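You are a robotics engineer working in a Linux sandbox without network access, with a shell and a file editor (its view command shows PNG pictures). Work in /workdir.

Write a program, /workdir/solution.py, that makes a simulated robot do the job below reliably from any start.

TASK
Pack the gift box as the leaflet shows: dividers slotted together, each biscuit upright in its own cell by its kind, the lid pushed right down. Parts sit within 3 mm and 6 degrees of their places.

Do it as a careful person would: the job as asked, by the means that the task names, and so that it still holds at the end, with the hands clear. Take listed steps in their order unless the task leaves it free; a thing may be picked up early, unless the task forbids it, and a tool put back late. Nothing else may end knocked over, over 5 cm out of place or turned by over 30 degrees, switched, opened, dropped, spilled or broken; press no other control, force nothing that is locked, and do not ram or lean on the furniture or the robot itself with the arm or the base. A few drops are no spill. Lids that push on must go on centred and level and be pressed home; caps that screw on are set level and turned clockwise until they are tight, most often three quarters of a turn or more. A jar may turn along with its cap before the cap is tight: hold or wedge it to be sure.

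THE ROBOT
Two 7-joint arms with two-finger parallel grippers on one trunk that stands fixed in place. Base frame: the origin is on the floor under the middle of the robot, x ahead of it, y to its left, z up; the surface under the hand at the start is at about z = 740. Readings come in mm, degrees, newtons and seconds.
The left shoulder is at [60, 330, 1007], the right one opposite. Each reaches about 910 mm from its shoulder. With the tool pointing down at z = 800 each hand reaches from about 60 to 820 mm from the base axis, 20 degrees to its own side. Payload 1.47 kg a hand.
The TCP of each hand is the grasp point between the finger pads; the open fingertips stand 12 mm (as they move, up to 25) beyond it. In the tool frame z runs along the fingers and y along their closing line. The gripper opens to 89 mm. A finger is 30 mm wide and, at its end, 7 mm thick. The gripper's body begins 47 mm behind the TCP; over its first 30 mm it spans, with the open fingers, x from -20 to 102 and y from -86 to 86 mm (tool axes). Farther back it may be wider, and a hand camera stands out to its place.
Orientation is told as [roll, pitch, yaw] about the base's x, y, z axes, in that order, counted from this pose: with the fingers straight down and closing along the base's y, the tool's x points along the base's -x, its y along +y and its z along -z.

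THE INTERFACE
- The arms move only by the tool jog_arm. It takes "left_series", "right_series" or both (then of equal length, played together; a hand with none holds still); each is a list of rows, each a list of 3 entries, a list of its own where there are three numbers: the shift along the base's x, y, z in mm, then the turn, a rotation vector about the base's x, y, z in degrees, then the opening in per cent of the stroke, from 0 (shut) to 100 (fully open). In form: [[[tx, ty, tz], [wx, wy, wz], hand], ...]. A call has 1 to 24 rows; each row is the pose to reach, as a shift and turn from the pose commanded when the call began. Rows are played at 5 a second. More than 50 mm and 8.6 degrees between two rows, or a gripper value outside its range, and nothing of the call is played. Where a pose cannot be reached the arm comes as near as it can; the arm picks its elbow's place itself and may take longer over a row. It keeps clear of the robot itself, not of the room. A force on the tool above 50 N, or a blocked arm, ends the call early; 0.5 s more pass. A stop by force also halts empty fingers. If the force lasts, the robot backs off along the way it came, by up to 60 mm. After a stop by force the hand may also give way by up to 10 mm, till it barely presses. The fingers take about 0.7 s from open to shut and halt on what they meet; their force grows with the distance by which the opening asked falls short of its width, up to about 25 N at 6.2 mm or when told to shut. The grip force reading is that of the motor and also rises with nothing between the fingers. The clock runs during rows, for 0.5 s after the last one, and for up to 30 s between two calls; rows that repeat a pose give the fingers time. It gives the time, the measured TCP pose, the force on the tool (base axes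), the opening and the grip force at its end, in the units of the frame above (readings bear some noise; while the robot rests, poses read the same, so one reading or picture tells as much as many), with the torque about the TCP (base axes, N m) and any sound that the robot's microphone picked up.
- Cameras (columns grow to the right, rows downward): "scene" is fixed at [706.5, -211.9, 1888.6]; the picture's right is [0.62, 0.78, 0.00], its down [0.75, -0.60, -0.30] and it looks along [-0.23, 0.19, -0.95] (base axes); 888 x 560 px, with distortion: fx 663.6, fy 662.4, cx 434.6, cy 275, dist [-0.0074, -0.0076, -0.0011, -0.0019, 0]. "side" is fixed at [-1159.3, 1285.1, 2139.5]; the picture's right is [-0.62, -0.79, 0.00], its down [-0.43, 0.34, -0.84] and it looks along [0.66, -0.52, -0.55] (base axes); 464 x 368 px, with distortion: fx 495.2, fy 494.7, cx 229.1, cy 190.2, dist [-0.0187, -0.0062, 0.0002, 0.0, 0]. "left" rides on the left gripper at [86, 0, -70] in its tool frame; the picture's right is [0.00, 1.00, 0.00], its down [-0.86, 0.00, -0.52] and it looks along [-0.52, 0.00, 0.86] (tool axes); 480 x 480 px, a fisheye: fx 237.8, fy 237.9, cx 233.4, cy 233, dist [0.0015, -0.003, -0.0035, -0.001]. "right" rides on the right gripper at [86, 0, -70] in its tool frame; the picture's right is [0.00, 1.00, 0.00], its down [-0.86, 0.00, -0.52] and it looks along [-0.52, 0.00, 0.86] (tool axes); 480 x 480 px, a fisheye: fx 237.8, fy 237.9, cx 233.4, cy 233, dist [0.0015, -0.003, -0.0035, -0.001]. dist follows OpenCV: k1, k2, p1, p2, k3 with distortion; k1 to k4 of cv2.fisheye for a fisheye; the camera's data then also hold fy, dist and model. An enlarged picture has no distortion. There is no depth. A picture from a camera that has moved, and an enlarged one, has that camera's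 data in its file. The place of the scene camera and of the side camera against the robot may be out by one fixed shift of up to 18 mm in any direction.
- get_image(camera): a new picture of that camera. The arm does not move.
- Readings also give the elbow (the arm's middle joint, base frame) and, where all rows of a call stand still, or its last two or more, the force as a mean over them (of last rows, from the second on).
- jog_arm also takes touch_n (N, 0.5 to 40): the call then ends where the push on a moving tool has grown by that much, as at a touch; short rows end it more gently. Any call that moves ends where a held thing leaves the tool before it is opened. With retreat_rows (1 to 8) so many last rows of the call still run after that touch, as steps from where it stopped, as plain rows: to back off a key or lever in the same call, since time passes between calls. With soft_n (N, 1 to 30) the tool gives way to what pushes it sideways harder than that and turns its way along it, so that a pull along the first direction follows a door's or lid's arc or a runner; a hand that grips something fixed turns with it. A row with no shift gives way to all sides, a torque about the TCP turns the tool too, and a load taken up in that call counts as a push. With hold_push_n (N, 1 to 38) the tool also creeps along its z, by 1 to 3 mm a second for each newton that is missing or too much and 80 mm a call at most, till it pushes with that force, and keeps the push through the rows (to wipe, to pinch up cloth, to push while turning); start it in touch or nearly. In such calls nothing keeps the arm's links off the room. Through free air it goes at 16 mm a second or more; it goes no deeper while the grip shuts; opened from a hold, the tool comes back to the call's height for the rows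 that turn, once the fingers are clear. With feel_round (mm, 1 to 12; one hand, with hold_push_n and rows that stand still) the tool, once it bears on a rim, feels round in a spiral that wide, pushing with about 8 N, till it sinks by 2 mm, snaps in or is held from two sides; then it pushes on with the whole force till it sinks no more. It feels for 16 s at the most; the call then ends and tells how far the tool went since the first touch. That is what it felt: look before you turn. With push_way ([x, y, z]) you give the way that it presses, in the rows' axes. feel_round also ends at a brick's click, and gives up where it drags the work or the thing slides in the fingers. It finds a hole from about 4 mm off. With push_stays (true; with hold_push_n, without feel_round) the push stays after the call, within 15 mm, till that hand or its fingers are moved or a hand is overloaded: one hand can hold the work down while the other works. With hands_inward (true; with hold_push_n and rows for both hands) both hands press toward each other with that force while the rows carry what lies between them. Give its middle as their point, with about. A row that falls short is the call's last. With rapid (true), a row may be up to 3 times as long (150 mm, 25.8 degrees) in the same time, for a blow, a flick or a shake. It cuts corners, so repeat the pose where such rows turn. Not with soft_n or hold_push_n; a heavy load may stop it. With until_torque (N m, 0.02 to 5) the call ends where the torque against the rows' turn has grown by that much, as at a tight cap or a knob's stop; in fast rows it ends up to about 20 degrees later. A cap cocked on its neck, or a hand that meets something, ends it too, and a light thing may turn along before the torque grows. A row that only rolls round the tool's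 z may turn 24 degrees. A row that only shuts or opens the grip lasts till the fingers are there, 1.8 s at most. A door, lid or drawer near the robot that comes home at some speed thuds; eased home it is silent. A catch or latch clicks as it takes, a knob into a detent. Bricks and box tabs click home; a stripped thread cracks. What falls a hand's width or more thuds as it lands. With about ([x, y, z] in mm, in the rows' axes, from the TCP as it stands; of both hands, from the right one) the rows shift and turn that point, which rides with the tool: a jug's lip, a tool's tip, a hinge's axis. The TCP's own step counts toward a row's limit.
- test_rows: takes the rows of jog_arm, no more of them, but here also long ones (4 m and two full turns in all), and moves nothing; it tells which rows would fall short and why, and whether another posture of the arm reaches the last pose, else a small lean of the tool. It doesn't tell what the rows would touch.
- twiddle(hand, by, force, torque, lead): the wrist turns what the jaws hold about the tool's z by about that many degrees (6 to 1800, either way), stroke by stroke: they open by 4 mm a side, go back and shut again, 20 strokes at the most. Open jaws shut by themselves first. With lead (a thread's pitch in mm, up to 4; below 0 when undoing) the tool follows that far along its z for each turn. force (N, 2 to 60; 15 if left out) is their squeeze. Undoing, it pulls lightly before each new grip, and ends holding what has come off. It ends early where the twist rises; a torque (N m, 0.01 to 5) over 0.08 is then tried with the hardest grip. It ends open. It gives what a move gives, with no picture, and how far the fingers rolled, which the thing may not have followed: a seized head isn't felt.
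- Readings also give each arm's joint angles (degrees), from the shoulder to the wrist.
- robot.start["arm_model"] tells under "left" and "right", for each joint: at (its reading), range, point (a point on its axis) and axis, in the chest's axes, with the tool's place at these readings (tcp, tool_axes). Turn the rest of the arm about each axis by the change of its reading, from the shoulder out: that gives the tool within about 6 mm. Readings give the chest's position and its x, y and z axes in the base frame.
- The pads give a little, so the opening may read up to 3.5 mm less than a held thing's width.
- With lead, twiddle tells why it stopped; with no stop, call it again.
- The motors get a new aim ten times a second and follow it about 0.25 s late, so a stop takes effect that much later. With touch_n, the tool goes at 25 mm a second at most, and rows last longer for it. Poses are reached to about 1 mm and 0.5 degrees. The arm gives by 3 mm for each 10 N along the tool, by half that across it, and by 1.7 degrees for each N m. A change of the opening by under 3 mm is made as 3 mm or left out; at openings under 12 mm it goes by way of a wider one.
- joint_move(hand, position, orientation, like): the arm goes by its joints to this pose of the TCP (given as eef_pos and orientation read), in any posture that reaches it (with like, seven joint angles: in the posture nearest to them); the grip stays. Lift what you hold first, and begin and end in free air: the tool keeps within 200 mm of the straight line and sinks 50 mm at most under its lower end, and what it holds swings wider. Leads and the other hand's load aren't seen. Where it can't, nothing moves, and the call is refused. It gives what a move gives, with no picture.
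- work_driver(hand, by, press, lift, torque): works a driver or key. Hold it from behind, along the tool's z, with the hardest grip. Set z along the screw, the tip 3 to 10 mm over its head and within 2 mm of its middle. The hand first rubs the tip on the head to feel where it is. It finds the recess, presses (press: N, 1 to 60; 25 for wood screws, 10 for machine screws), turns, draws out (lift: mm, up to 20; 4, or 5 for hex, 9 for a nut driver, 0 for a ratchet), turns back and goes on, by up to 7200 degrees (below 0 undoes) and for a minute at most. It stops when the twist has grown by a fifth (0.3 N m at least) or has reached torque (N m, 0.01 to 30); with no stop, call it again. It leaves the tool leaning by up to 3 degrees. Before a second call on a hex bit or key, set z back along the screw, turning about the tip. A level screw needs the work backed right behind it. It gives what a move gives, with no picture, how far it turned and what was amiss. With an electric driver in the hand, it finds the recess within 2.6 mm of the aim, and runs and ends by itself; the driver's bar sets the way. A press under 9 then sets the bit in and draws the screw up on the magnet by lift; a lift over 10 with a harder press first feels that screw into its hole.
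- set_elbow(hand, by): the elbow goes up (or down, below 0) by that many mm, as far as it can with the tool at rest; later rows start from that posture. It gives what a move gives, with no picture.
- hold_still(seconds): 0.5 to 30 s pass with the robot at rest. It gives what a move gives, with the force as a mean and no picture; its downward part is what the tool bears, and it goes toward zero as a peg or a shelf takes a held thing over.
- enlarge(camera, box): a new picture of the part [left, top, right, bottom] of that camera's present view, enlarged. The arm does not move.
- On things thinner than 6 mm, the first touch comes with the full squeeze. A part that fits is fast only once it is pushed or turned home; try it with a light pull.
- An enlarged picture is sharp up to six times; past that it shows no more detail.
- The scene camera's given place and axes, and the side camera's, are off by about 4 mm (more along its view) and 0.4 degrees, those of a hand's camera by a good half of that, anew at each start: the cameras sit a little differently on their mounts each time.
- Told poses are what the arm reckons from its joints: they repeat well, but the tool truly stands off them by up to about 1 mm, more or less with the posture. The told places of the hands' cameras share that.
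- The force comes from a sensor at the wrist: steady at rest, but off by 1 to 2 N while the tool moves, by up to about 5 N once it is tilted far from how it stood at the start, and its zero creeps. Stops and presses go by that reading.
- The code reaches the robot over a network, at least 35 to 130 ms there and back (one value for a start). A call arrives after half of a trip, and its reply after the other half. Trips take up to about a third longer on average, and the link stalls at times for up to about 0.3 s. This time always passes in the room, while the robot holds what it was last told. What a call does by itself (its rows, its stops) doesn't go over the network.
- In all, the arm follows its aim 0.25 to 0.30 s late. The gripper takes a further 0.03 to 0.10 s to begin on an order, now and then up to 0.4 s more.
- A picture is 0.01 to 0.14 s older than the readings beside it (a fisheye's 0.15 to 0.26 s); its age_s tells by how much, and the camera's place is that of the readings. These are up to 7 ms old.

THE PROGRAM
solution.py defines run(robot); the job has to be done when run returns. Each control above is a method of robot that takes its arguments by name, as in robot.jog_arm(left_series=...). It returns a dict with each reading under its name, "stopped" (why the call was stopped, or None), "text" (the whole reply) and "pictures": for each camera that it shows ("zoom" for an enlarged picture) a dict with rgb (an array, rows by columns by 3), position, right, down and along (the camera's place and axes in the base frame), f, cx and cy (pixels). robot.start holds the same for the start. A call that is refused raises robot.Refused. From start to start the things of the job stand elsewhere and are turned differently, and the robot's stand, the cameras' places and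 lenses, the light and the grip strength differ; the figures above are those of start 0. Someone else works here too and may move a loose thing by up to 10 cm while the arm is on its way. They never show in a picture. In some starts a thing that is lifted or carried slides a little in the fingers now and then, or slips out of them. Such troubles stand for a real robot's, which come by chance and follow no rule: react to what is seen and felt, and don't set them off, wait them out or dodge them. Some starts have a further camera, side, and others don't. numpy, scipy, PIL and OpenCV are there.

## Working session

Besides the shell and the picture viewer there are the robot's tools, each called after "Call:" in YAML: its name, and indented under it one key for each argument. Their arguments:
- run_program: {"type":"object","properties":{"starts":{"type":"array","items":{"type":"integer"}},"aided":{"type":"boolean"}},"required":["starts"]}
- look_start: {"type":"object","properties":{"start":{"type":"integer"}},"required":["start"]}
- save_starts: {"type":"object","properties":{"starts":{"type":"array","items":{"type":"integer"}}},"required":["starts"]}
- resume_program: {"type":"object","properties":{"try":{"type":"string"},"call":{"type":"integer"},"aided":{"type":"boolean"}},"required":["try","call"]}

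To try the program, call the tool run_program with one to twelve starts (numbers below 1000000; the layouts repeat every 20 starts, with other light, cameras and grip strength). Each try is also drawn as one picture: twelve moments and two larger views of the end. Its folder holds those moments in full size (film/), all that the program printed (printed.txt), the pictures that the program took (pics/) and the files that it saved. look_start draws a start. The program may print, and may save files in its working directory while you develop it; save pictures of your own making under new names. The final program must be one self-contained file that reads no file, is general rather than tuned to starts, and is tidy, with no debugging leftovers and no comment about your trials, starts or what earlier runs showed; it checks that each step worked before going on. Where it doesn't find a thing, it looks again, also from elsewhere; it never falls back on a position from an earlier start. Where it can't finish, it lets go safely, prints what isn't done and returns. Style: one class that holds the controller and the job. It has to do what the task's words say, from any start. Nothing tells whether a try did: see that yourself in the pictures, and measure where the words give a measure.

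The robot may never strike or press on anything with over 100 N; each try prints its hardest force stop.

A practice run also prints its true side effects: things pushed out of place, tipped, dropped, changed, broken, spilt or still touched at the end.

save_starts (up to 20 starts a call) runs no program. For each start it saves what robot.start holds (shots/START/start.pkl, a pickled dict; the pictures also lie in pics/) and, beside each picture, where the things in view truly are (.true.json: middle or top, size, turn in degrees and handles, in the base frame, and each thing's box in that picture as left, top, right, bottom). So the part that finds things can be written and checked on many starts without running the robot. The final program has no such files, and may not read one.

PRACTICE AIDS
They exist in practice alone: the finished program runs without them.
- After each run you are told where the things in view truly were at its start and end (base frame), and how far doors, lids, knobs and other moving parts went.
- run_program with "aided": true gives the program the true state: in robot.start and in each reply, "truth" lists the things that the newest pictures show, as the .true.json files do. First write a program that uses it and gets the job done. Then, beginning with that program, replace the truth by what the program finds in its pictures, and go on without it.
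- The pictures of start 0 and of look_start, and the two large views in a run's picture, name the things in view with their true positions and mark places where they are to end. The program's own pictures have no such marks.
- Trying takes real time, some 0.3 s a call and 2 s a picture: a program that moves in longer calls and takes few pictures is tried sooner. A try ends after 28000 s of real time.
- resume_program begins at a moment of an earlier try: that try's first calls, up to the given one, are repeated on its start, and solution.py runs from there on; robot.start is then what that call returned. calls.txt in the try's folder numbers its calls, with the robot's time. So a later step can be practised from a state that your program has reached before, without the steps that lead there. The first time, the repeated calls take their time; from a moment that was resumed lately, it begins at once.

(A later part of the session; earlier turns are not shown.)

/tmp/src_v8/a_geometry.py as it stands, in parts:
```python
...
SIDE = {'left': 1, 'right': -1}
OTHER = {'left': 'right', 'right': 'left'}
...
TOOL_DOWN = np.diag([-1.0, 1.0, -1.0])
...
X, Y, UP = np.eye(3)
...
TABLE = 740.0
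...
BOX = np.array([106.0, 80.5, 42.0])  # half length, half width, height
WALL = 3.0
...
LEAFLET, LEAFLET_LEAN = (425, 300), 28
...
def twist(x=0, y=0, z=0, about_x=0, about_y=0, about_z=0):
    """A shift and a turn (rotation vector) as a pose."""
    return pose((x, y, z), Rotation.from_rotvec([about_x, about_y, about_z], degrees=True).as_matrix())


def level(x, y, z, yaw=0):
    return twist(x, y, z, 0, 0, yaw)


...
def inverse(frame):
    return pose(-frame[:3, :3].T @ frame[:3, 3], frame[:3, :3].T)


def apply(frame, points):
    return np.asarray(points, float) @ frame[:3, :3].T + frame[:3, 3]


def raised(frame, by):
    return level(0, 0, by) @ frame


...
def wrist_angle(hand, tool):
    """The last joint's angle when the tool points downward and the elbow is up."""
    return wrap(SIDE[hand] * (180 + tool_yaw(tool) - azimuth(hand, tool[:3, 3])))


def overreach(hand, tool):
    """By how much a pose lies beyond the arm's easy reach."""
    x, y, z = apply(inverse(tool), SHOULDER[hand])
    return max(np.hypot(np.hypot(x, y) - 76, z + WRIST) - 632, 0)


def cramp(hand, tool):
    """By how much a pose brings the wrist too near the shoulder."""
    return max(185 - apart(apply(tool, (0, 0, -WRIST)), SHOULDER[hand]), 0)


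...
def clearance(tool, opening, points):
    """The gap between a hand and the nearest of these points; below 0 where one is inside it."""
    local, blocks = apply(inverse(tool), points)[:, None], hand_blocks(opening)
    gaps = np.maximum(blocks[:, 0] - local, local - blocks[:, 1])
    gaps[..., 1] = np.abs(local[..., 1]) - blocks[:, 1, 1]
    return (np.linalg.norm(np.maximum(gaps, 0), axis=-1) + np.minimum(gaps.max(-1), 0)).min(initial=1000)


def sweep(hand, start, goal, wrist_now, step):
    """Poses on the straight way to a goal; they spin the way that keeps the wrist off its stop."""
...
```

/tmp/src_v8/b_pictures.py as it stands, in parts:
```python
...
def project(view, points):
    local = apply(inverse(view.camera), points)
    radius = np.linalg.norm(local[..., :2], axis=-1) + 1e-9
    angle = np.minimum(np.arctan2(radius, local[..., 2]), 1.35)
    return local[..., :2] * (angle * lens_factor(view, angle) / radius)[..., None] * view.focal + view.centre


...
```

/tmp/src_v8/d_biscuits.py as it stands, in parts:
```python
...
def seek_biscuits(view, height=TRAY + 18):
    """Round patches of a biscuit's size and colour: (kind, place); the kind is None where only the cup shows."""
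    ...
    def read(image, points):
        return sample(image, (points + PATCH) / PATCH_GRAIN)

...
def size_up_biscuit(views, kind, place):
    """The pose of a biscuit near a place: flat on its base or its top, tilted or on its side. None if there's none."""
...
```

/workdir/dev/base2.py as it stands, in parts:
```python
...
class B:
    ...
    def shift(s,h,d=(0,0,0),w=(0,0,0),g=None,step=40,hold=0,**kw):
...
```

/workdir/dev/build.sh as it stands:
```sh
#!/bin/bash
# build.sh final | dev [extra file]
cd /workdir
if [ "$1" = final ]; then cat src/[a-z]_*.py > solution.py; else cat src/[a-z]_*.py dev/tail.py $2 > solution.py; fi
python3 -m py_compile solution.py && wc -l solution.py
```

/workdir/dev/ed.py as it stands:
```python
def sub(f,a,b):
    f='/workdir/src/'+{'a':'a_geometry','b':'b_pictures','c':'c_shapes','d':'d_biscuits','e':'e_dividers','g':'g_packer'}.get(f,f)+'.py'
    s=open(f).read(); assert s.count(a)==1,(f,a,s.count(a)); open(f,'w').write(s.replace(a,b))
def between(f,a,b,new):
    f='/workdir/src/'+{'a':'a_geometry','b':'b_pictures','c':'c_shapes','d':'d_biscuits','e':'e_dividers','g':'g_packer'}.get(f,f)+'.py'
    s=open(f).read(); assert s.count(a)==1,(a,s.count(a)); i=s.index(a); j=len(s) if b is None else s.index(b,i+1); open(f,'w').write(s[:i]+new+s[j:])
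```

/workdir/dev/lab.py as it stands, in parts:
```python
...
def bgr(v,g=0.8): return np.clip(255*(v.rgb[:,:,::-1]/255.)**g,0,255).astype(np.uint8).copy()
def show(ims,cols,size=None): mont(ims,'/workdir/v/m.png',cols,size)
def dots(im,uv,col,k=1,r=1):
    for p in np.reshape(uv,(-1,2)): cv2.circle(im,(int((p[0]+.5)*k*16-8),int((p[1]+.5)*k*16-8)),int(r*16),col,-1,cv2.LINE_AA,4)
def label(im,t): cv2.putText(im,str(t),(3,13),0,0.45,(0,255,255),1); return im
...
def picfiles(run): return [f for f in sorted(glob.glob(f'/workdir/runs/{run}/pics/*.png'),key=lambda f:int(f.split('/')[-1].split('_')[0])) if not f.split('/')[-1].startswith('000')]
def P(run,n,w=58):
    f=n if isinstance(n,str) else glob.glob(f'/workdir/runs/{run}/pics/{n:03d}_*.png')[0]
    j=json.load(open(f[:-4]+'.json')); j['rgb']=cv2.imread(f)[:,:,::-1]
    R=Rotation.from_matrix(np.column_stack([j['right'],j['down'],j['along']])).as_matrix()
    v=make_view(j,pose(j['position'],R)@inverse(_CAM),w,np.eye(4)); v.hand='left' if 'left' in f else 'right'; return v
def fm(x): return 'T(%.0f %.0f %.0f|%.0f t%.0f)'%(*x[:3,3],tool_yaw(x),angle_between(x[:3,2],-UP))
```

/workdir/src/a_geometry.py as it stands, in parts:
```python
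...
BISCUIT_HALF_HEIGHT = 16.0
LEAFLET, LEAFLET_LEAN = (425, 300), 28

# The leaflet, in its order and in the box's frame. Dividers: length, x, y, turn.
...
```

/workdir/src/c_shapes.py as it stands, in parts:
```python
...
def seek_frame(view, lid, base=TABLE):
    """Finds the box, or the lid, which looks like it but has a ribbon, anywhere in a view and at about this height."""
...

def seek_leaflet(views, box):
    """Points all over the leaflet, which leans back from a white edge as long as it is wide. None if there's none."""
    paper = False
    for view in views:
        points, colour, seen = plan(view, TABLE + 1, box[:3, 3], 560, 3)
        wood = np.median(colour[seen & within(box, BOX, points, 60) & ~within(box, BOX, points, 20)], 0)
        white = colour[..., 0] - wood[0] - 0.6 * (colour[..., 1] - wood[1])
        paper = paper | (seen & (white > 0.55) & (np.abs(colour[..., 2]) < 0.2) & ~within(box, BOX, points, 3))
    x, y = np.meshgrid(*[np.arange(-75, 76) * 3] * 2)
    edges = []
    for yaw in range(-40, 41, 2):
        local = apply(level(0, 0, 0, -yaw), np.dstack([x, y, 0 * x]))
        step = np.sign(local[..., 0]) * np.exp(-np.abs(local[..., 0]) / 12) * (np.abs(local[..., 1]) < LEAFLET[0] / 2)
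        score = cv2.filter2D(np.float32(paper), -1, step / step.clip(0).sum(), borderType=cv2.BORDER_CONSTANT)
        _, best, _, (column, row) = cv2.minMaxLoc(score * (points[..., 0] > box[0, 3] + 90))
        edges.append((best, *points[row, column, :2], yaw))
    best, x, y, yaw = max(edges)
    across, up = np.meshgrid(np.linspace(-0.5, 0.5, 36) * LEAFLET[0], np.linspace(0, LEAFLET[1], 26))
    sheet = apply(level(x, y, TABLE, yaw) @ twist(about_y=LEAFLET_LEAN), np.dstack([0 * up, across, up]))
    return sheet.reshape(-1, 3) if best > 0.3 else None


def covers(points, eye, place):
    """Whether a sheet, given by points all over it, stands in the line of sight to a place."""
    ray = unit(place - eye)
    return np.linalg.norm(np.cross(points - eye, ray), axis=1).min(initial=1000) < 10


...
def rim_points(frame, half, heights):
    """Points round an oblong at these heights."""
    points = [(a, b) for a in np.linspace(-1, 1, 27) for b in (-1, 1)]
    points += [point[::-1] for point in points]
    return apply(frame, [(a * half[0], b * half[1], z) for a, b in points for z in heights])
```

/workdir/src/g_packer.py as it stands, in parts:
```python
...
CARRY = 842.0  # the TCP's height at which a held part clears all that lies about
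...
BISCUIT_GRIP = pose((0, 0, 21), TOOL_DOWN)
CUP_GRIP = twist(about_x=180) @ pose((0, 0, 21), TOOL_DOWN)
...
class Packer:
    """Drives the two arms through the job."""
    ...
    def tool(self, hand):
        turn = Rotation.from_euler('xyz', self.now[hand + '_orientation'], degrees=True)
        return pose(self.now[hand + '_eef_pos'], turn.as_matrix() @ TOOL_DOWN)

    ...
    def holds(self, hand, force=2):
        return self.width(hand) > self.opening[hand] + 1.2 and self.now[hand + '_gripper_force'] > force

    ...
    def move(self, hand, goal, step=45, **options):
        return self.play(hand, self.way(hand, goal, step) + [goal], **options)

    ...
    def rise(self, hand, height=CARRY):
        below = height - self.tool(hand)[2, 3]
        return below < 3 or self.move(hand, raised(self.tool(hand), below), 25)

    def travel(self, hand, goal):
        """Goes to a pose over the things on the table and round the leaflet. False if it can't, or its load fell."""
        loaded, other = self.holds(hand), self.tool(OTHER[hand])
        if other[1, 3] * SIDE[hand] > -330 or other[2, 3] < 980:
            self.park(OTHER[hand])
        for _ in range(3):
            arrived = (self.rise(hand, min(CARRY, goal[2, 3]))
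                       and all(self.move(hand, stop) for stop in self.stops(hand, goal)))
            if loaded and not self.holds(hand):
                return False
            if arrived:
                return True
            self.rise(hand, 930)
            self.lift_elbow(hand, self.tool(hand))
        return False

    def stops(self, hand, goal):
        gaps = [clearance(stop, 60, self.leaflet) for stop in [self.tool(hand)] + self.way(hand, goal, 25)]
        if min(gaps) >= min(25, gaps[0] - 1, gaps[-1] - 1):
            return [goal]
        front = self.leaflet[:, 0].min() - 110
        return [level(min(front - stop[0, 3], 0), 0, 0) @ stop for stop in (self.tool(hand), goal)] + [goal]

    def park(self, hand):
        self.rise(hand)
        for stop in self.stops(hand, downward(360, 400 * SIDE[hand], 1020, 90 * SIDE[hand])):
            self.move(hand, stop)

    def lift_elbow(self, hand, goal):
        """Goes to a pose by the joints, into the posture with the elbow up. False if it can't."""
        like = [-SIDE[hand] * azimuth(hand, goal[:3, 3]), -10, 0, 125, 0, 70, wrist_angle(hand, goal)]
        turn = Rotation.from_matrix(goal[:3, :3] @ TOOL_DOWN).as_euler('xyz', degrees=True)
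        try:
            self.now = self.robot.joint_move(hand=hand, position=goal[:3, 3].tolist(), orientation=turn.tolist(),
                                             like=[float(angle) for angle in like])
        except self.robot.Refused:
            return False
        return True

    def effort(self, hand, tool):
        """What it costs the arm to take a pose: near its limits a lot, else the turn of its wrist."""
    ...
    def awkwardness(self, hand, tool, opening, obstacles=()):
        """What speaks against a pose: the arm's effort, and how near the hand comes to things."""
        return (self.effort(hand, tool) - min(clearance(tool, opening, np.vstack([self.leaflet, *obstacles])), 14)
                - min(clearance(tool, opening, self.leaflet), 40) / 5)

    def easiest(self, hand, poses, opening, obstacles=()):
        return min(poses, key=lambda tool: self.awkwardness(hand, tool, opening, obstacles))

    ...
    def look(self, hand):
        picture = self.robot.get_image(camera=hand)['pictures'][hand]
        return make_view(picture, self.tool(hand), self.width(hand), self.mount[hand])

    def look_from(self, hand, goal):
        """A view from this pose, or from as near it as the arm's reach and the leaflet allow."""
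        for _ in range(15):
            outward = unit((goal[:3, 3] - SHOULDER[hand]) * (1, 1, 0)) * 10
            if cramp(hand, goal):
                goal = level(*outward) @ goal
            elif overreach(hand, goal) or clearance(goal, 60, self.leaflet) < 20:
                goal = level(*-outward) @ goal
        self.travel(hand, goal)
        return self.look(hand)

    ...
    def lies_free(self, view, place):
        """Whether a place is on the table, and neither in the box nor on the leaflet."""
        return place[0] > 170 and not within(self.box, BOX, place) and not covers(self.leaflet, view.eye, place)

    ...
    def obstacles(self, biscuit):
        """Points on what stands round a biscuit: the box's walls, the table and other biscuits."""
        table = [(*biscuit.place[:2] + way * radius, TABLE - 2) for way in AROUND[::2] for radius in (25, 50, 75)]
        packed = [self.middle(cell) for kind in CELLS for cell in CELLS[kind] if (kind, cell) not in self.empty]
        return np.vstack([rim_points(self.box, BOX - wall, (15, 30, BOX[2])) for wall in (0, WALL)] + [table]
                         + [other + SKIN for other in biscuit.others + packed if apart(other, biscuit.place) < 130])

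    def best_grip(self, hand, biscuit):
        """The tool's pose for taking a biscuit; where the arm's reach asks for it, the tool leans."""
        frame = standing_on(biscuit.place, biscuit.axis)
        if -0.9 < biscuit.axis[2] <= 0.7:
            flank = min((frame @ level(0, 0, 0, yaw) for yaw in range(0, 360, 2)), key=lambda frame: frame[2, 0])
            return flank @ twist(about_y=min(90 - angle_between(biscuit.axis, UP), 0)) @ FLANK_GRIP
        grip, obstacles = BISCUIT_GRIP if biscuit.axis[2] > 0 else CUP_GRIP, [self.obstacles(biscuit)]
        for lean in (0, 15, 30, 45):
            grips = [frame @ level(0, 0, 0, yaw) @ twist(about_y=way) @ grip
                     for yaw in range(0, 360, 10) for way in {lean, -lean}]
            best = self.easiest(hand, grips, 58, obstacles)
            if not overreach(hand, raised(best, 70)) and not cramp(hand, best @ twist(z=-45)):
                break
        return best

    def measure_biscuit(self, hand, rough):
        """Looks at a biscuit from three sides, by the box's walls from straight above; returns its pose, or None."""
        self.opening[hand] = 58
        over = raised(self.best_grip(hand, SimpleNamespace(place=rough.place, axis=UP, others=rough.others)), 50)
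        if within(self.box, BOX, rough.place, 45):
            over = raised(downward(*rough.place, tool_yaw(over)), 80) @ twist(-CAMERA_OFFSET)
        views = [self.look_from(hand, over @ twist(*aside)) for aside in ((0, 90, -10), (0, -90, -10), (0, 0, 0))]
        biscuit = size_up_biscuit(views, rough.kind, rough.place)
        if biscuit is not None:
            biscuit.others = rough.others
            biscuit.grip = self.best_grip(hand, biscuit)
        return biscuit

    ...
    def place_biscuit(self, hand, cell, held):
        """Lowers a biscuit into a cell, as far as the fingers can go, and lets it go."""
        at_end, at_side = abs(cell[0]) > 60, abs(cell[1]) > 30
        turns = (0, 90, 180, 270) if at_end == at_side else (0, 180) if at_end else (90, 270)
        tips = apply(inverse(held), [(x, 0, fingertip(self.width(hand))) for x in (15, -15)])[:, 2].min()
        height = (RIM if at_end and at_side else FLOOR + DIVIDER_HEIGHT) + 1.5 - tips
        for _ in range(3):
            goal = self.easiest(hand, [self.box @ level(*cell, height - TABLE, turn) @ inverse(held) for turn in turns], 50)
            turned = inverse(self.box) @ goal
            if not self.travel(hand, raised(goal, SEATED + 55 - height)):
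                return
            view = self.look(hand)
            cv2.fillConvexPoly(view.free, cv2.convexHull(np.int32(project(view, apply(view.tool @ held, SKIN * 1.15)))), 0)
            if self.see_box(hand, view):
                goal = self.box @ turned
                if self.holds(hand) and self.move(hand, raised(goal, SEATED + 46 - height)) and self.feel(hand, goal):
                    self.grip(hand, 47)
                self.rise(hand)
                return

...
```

View /workdir/v/m.png

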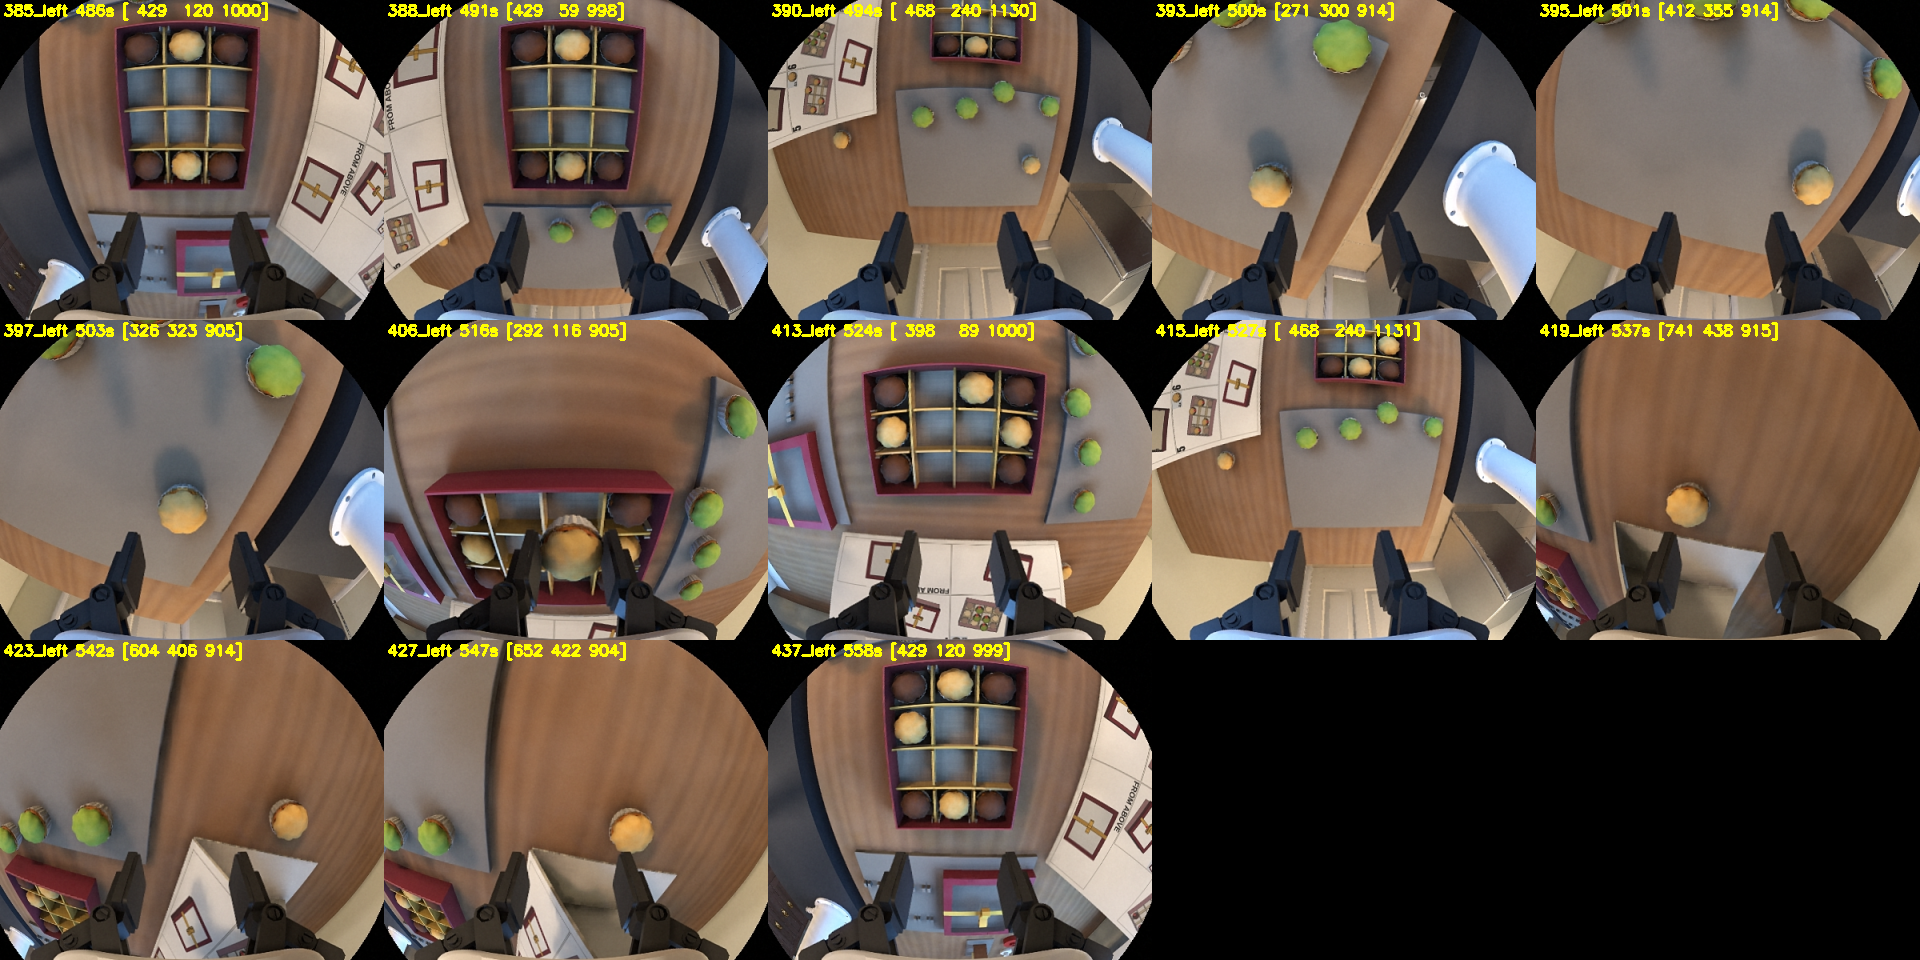

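```bash
cd /workdir; awk '$2>526 && $2<560' runs/032_start308/calls.txt | tr '\n' ';' | sed 's/jog_arm/j/g; s/get_image/IMG/g; s/ s / /g'; echo; cat > /tmp/t.py <<'EOF'
exec(open('/workdir/dev/lab.py').read()); exec(open('/workdir/src/g_packer.py').read())
run='032_start308'; fs=picfiles(run)
vs=[P(run,f,88) for f in fs[:2]]; box=seek_frame(vs[1],False); leaf=seek_leaflet(vs,box)
ims=[]
for n in (415,419,423,427,437,442):
    v=P(run,n); im=bgr(v); L2=leaf.reshape(26,36,3); dots(im,project(v,np.vstack([L2[0],L2[-1],L2[:,0],L2[:,-1]])),(0,0,255),1,1); ims.append(label(im[:400],n))
    print(n,fm(v.tool),'clear %.0f'%clearance(v.tool,60,leaf),'over %.0f'%overreach('left',v.tool))
show(ims,3)
vs=[P(run,n) for n in (419,423,427)]; b=size_up_biscuit(vs,'vanilla',np.array([722,343,764.])); print(b)
p=Packer(SimpleNamespace(start={'left_joint angles':[0]*6+[wrist_angle('left',vs[-1].tool)]})); p.box=box; p.leaflet=leaf; b.others=[]
g=p.best_grip('left',b); print(fm(g),clearance(g,58,leaf),clearance(g@twist(z=-45),58,leaf),wrist_angle('left',g))
EOF
python3 /tmp/t.py
```

```text
370 526.7 j;371 526.8 IMG;372 529.7 j;373 535.1 j;374 537.3 j;375 537.4 IMG;376 539.5 j;377 540.5 j;378 542.3 j;379 542.4 IMG;380 543.8 j;381 544.8 j;382 546.6 j;383 546.6 IMG;384 548.7 j;385 549.7 j;386 550.9 j;387 551.7 j;388 553.0 j;389 555.0 j;390 557.5 j;391 558.5 j;392 558.5 IMG;
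415 T(468 326 1061|90 t0) clear 253 over 0
419 T(756 353 845|-80 t0) clear 21 over 0
423 T(619 321 844|-80 t0) clear 26 over 0
427 T(668 337 834|-79 t0) clear 24 over 0
437 T(429 33 930|-90 t0) clear 208 over 0
442 T(468 326 1060|90 t0) clear 253 over 0
namespace(kind='vanilla', place=array([723.77, 341.53, 760.2 ]), axis=array([0., 0., 1.]), score=np.float64(0.789272558881045))
T(724 342 781|-89 t0) 8.365393159022396 10.442982202513292 89.57781891331052
```

View /workdir/v/m.png

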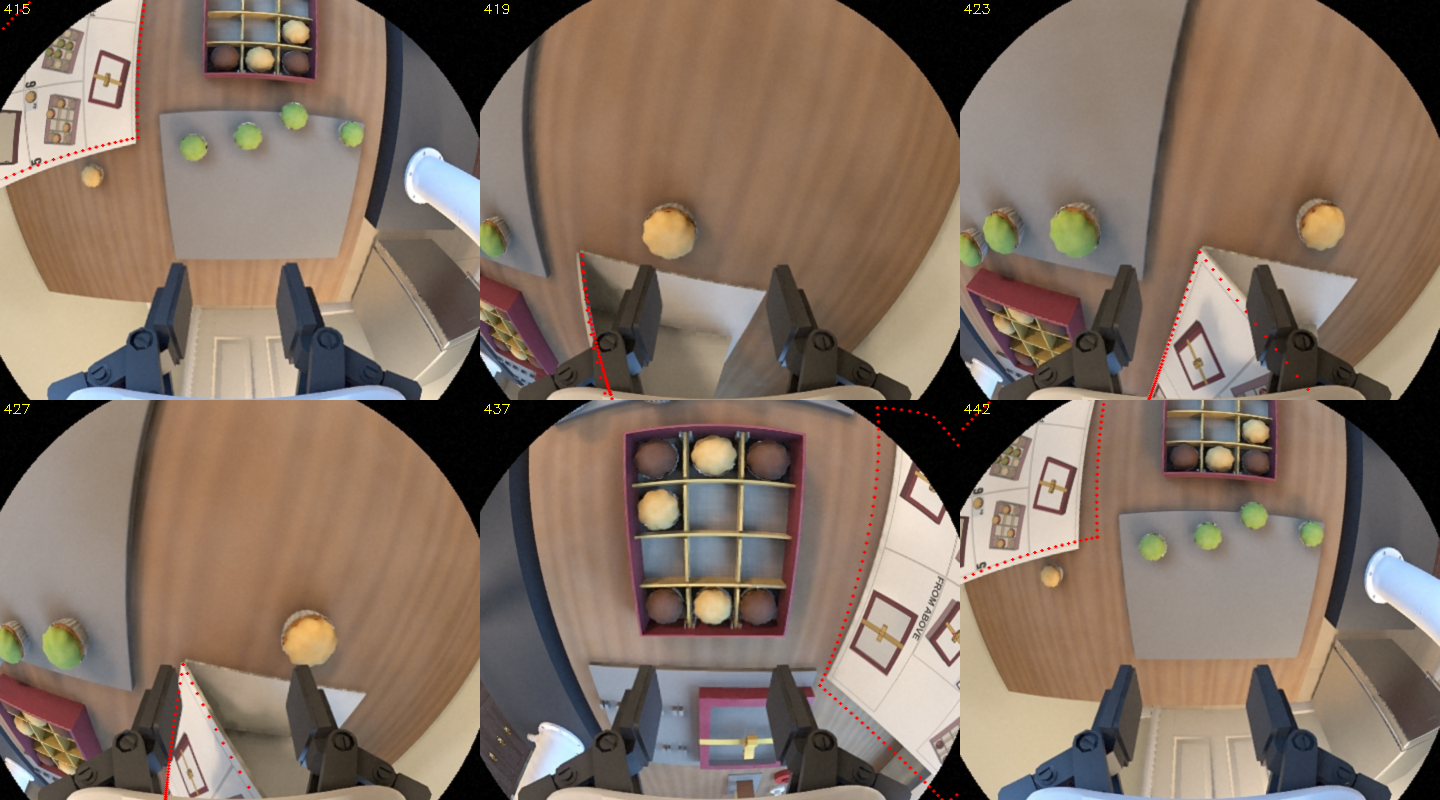

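```bash
cd /workdir; cat > /tmp/e3.py <<'EOF'
exec(open('/workdir/dev/ed.py').read())
sub('a','''LEAFLET, LEAFLET_LEAN = (425, 300), 28
''','''LEAFLET_WIDTH = 425
LEAFLET_SIDE = np.array([(0, 0, 0), (141, 0, 265), (180, 0, 0)])  # the corners of its stand, seen from one end
''')
between('c','''def seek_leaflet(views, box):''','''    paper = False''','''def seek_leaflet(views, box):
    """Points all over the leaflet's stand, with a margin at its ends; it rises from a long white edge on the table."""
''')
sub('c','''(np.abs(local[..., 1]) < LEAFLET[0] / 2)''','''(np.abs(local[..., 1]) < LEAFLET_WIDTH / 2)''')
between('c','''    across, up = np.meshgrid(np.linspace(-0.5, 0.5, 36)''','''def covers(''','''    points = [a * LEAFLET_SIDE[1] + b * LEAFLET_SIDE[2] + Y * along * (LEAFLET_WIDTH / 2 + 15)
              for a in np.linspace(0, 1, 23) for b in np.linspace(0, 1, 14) for along in np.linspace(-1, 1, 34)
              if a * b == 0 or (abs(along) == 1 and a + b <= 1)]
    return apply(level(x, y, TABLE, yaw), points) if best > 0.3 else None


''')
sub('c','''    """Whether a sheet, given by points all over it, stands in the line of sight to a place."""''','''    """Whether a thing, given by points all over it, lies in the line of sight to a place."""''')
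between('g','''    def travel(self, hand, goal):''','''    def park(''','''    def travel(self, hand, goal):
        """Goes to a pose over the things on the table and round the leaflet. False if it can't, or its load fell."""
        if self.gap(goal) < -10:
            return False
        loaded, other = self.holds(hand), self.tool(OTHER[hand])
        if other[1, 3] * SIDE[hand] > -330 or other[2, 3] < 980:
            self.park(OTHER[hand])
        for _ in range(3):
            arrived = (self.rise(hand, min(CARRY, goal[2, 3]))
                       and all(self.move(hand, stop) for stop in self.stops(hand, goal)))
            if loaded and not self.holds(hand):
                return False
            if arrived:
                return True
            self.rise(hand, 930)
            self.lift_elbow(hand, self.tool(hand))
        return False

    def gap(self, tool):
        return clearance(tool, 60, self.leaflet)

    def stops(self, hand, goal):
        """The poses to go by so that the hand keeps off the leaflet, with a divider or the lid by a wider margin."""
        margin = 90 if self.holds(hand) and self.opening[hand] == 0 else 25
        gaps = [self.gap(stop) for stop in [self.tool(hand)] + self.way(hand, goal, 25)]
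        if min(gaps) >= min(margin, gaps[0] - 1, gaps[-1] - 1):
            return [goal]
        return self.way_out(self.tool(hand)) + self.way_out(goal)[::-1] + [goal]

    def way_out(self, tool):
        """The stops on a way from this pose, first aside if need be, to the free room before the leaflet."""
        def room(aside):
            shifts = np.vstack([np.linspace(Y * aside / 4, Y * aside, 4), np.linspace(Y * aside, Y * aside + back, 15)])
            return sum(min(self.gap(level(*shift) @ tool), 25) for shift in shifts) - abs(aside) / 4

        back = X * min(self.leaflet[:, 0].min() - 110 - tool[0, 3], 0)
        aside = Y * max((0, 30, -30, 60, -60), key=room) if back.any() else 0 * Y
        return [level(*shift) @ tool for shift in (aside, aside + back) if shift.any()]

''')
sub('g','''        for _ in range(15):
            outward =''','''        for _ in range(40):
            outward =''')
sub('g','''            elif overreach(hand, goal) or clearance(goal, 60, self.leaflet) < 20:''','''            elif overreach(hand, goal) or self.gap(goal) < 20:''')
between('g','''        grip, obstacles = BISCUIT_GRIP if biscuit.axis[2] > 0''','''    def measure_biscuit(''','''        grip, obstacles, choices = BISCUIT_GRIP if biscuit.axis[2] > 0 else CUP_GRIP, [self.obstacles(biscuit)], []
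        for lean in (0, 15, 30, 45):
            grips = [frame @ level(0, 0, 0, yaw) @ twist(about_y=way) @ grip
                     for yaw in range(0, 360, 10) for way in {lean, -lean}]
            best = self.easiest(hand, grips, 58, obstacles)
            if not overreach(hand, raised(best, 70)) and not cramp(hand, best @ twist(z=-45)) and self.gap(best) > 8:
                return best
            choices.append(best)
        return self.easiest(hand, choices, 58, obstacles)

''')
sub('g','''where the arm's reach asks for it, the tool leans."""''','''where the arm's reach or the leaflet asks for it, the tool leans."""''')
sub('g','''            goal = self.easiest(hand, [self.box @ level(*cell, height - TABLE, turn) @ inverse(held) for turn in turns], 50)
''','''            goals = [self.box @ level(*cell, height - TABLE, turn) @ inverse(held) for turn in turns]
            goal = self.easiest(hand, goals, 42, [rim_points(self.box, BOX - WALL, [BOX[2]])])
''')
sub('g','''                - min(clearance(tool, opening, self.leaflet), 40) / 5)''','''                - min(self.gap(tool), 40) / 5)''')
EOF
python3 /tmp/e3.py; cat > /tmp/t.py <<'EOF'
exec(open('/workdir/dev/lab.py').read()); exec(open('/workdir/src/g_packer.py').read())
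run='032_start308'; fs=picfiles(run)
vs=[P(run,f,88) for f in fs[:2]]; box=seek_frame(vs[1],False); leaf=seek_leaflet(vs,box); print(len(leaf))
ims=[]
for n in (415,419,423,444):
    v=P(run,n); im=bgr(v); dots(im,project(v,leaf),(0,0,255),1,0.6); ims.append(label(im[:400],n))
show(ims,4)
def packer(T,hand='left'):
    p=Packer(SimpleNamespace(start={hand+'_joint angles':[0]*6+[wrist_angle(hand,T)],hand+'_eef_pos':T[:3,3],hand+'_orientation':Rotation.from_matrix(T[:3,:3]@TOOL_DOWN).as_euler('xyz',degrees=True),hand+'_grip_width':58,hand+'_gripper_force':0})); p.box=box; p.leaflet=leaf; return p
def route(a,b):
    p=packer(a); st=[a]+p.stops('left',b)
    print('  ',' -> '.join(fm(s) for s in st),'min gap %.0f'%min(p.gap(t) for s,g in zip(st,st[1:]) for t in sweep('left',s,g,wrist_angle('left',s),8)),'ends %.0f %.0f'%(p.gap(a),p.gap(b)))
a=P(run,415).tool; p=packer(a)
v=P(run,444); print([(s,pl) for s,pl in seek_biscuits(v) if p.lies_free(v,pl)])
for place in ((724,342,756),(700,320,756),(760,330,756),(600,250,756),(590,100,756),(780,400,756)):
    t=time.time(); b=SimpleNamespace(place=np.array(place,float),axis=UP,others=[]); g=p.best_grip('left',b); print(place,fm(g),'gap %.0f'%p.gap(g),'z',g[:3,2].round(2),'%.1fs'%(time.time()-t))
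    route(a,g@twist(z=-45)); route(raised(g,60),P(run,440).tool)
EOF
python3 /tmp/t.py
```

```text
1476
[('pistachio', array([444. , 289.3, 768. ])), ('vanilla', array([1008. ,  303.3,  768. ])), ('pistachio', array([528. , 305.3, 768. ])), ('vanilla', array([722. , 343.3, 768. ])), ('vanilla', array([1006. ,  389.3,  768. ])), ('vanilla', array([1006. ,  429.3,  768. ]))]
(724, 342, 756) T(724 347 776|-89 t15) gap 25 z [ 0.   -0.26 -0.97] 0.3s
   T(468 326 1061|90 t0) -> T(491 359 820|-89 t15) -> T(724 359 820|-89 t15) min gap 38 ends 252 38
   T(724 347 836|-89 t15) -> T(491 347 836|-89 t15) -> T(483 90 930|-1 t0) min gap 28 ends 28 183
(700, 320, 756) T(700 330 774|-89 t30) gap 9 z [ 0.   -0.5  -0.87] 0.5s
   T(468 326 1061|90 t0) -> T(491 353 813|-89 t30) -> T(700 353 813|-89 t30) min gap 32 ends 252 32
   T(700 330 834|-89 t30) -> T(700 360 834|-89 t30) -> T(491 360 834|-89 t30) -> T(483 90 930|-1 t0) min gap 18 ends 10 183
(760, 330, 756) T(760 335 776|-89 t15) gap 14 z [ 0.   -0.26 -0.97] 0.3s
   T(468 326 1061|90 t0) -> T(491 347 820|-89 t15) -> T(760 347 820|-89 t15) min gap 26 ends 252 26
   T(760 335 836|-89 t15) -> T(760 365 836|-89 t15) -> T(491 365 836|-89 t15) -> T(483 90 930|-1 t0) min gap 23 ends 15 183
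(600, 250, 756) T(595 248 776|21 t15) gap 10 z [ 0.24  0.09 -0.97] 0.3s
   T(468 326 1061|90 t0) -> T(584 244 820|21 t15) min gap 39 ends 252 39
   T(595 248 836|21 t15) -> T(483 90 930|-1 t0) min gap 43 ends 38 183
(590, 100, 756) T(590 100 777|11 t0) gap 12 z [ 0.  0. -1.] 0.1s
   T(468 326 1061|90 t0) -> T(590 100 822|11 t0) min gap 33 ends 252 33
   T(590 100 837|11 t0) -> T(483 90 930|-1 t0) min gap 48 ends 40 183
(780, 400, 756) T(775 402 776|161 t15) gap 39 z [ 0.24 -0.09 -0.97] 0.3s
   T(468 326 1061|90 t0) -> T(491 406 820|161 t15) -> T(764 406 820|161 t15) min gap 23 ends 252 41
   T(775 402 836|161 t15) -> T(775 432 836|161 t15) -> T(491 432 836|161 t15) -> T(483 90 930|-1 t0) min gap 48 ends 41 183
```

View /workdir/v/m.png

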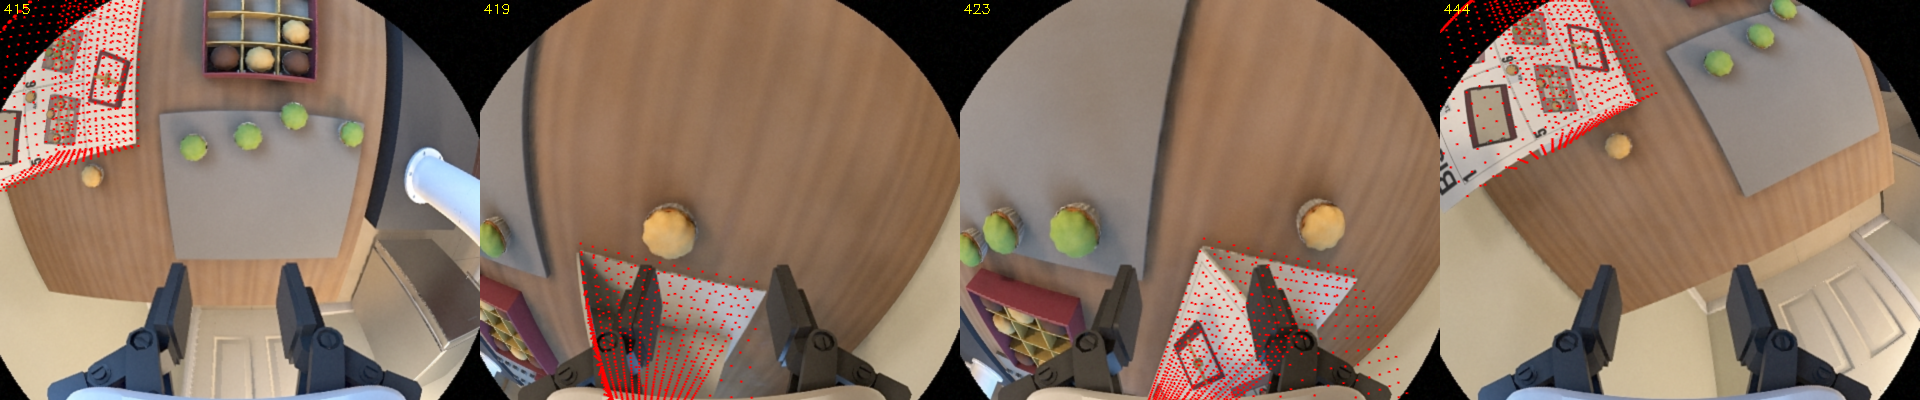

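```bash
cd /workdir && dev/build.sh final && python3 dev/names.py | grep -v "unused local"; wc solution.py; awk 'length>130' solution.py | wc -l; ls; ls dev
```

```text
1553 solution.py
longest line 130
 1553 10127 80019 solution.py
0
__pycache__
dev
pics
runs
shots
solution.py
src
start0
v
ba_box.py
ba_lid.py
base.py
base2.py
bs.py
bt.py
build.sh
bx.py
bx2.py
ce.py
ce2.py
collect_tail.py
dg.py
dt.py
dt2.py
dt3.py
dt4.py
ed.py
fd.py
held.py
ho.py
ih.py
ih2.py
judge.py
lab.py
last.py
lf.py
lf2.py
mont.py
mounts.pkl
moved.py
names.py
p_bis.py
p_bis2.py
p_div.py
p_div_full.py
p_mix.py
p_wedge.py
pk.py
placed.py
rect.py
res.py
rg.py
s1.py
s2.py
sd.py
sd2.py
sh.py
sl.py
span.py
st53.py
sum.sh
t1.py
t2.py
t3.py
t4.py
t5.py
t6.py
t7.py
t8.py
tail.py
tr.py
ts.py
ts2.py
u1.py
u2.py
u3.py
u3b.py
u4.py
u5.py
u6.py
vis0.py
w1.py
w2.py
w3.py
w4.py
x_cap.py
x_drops.py
x_grip.py
x_noop.py
x_nudge.py
```

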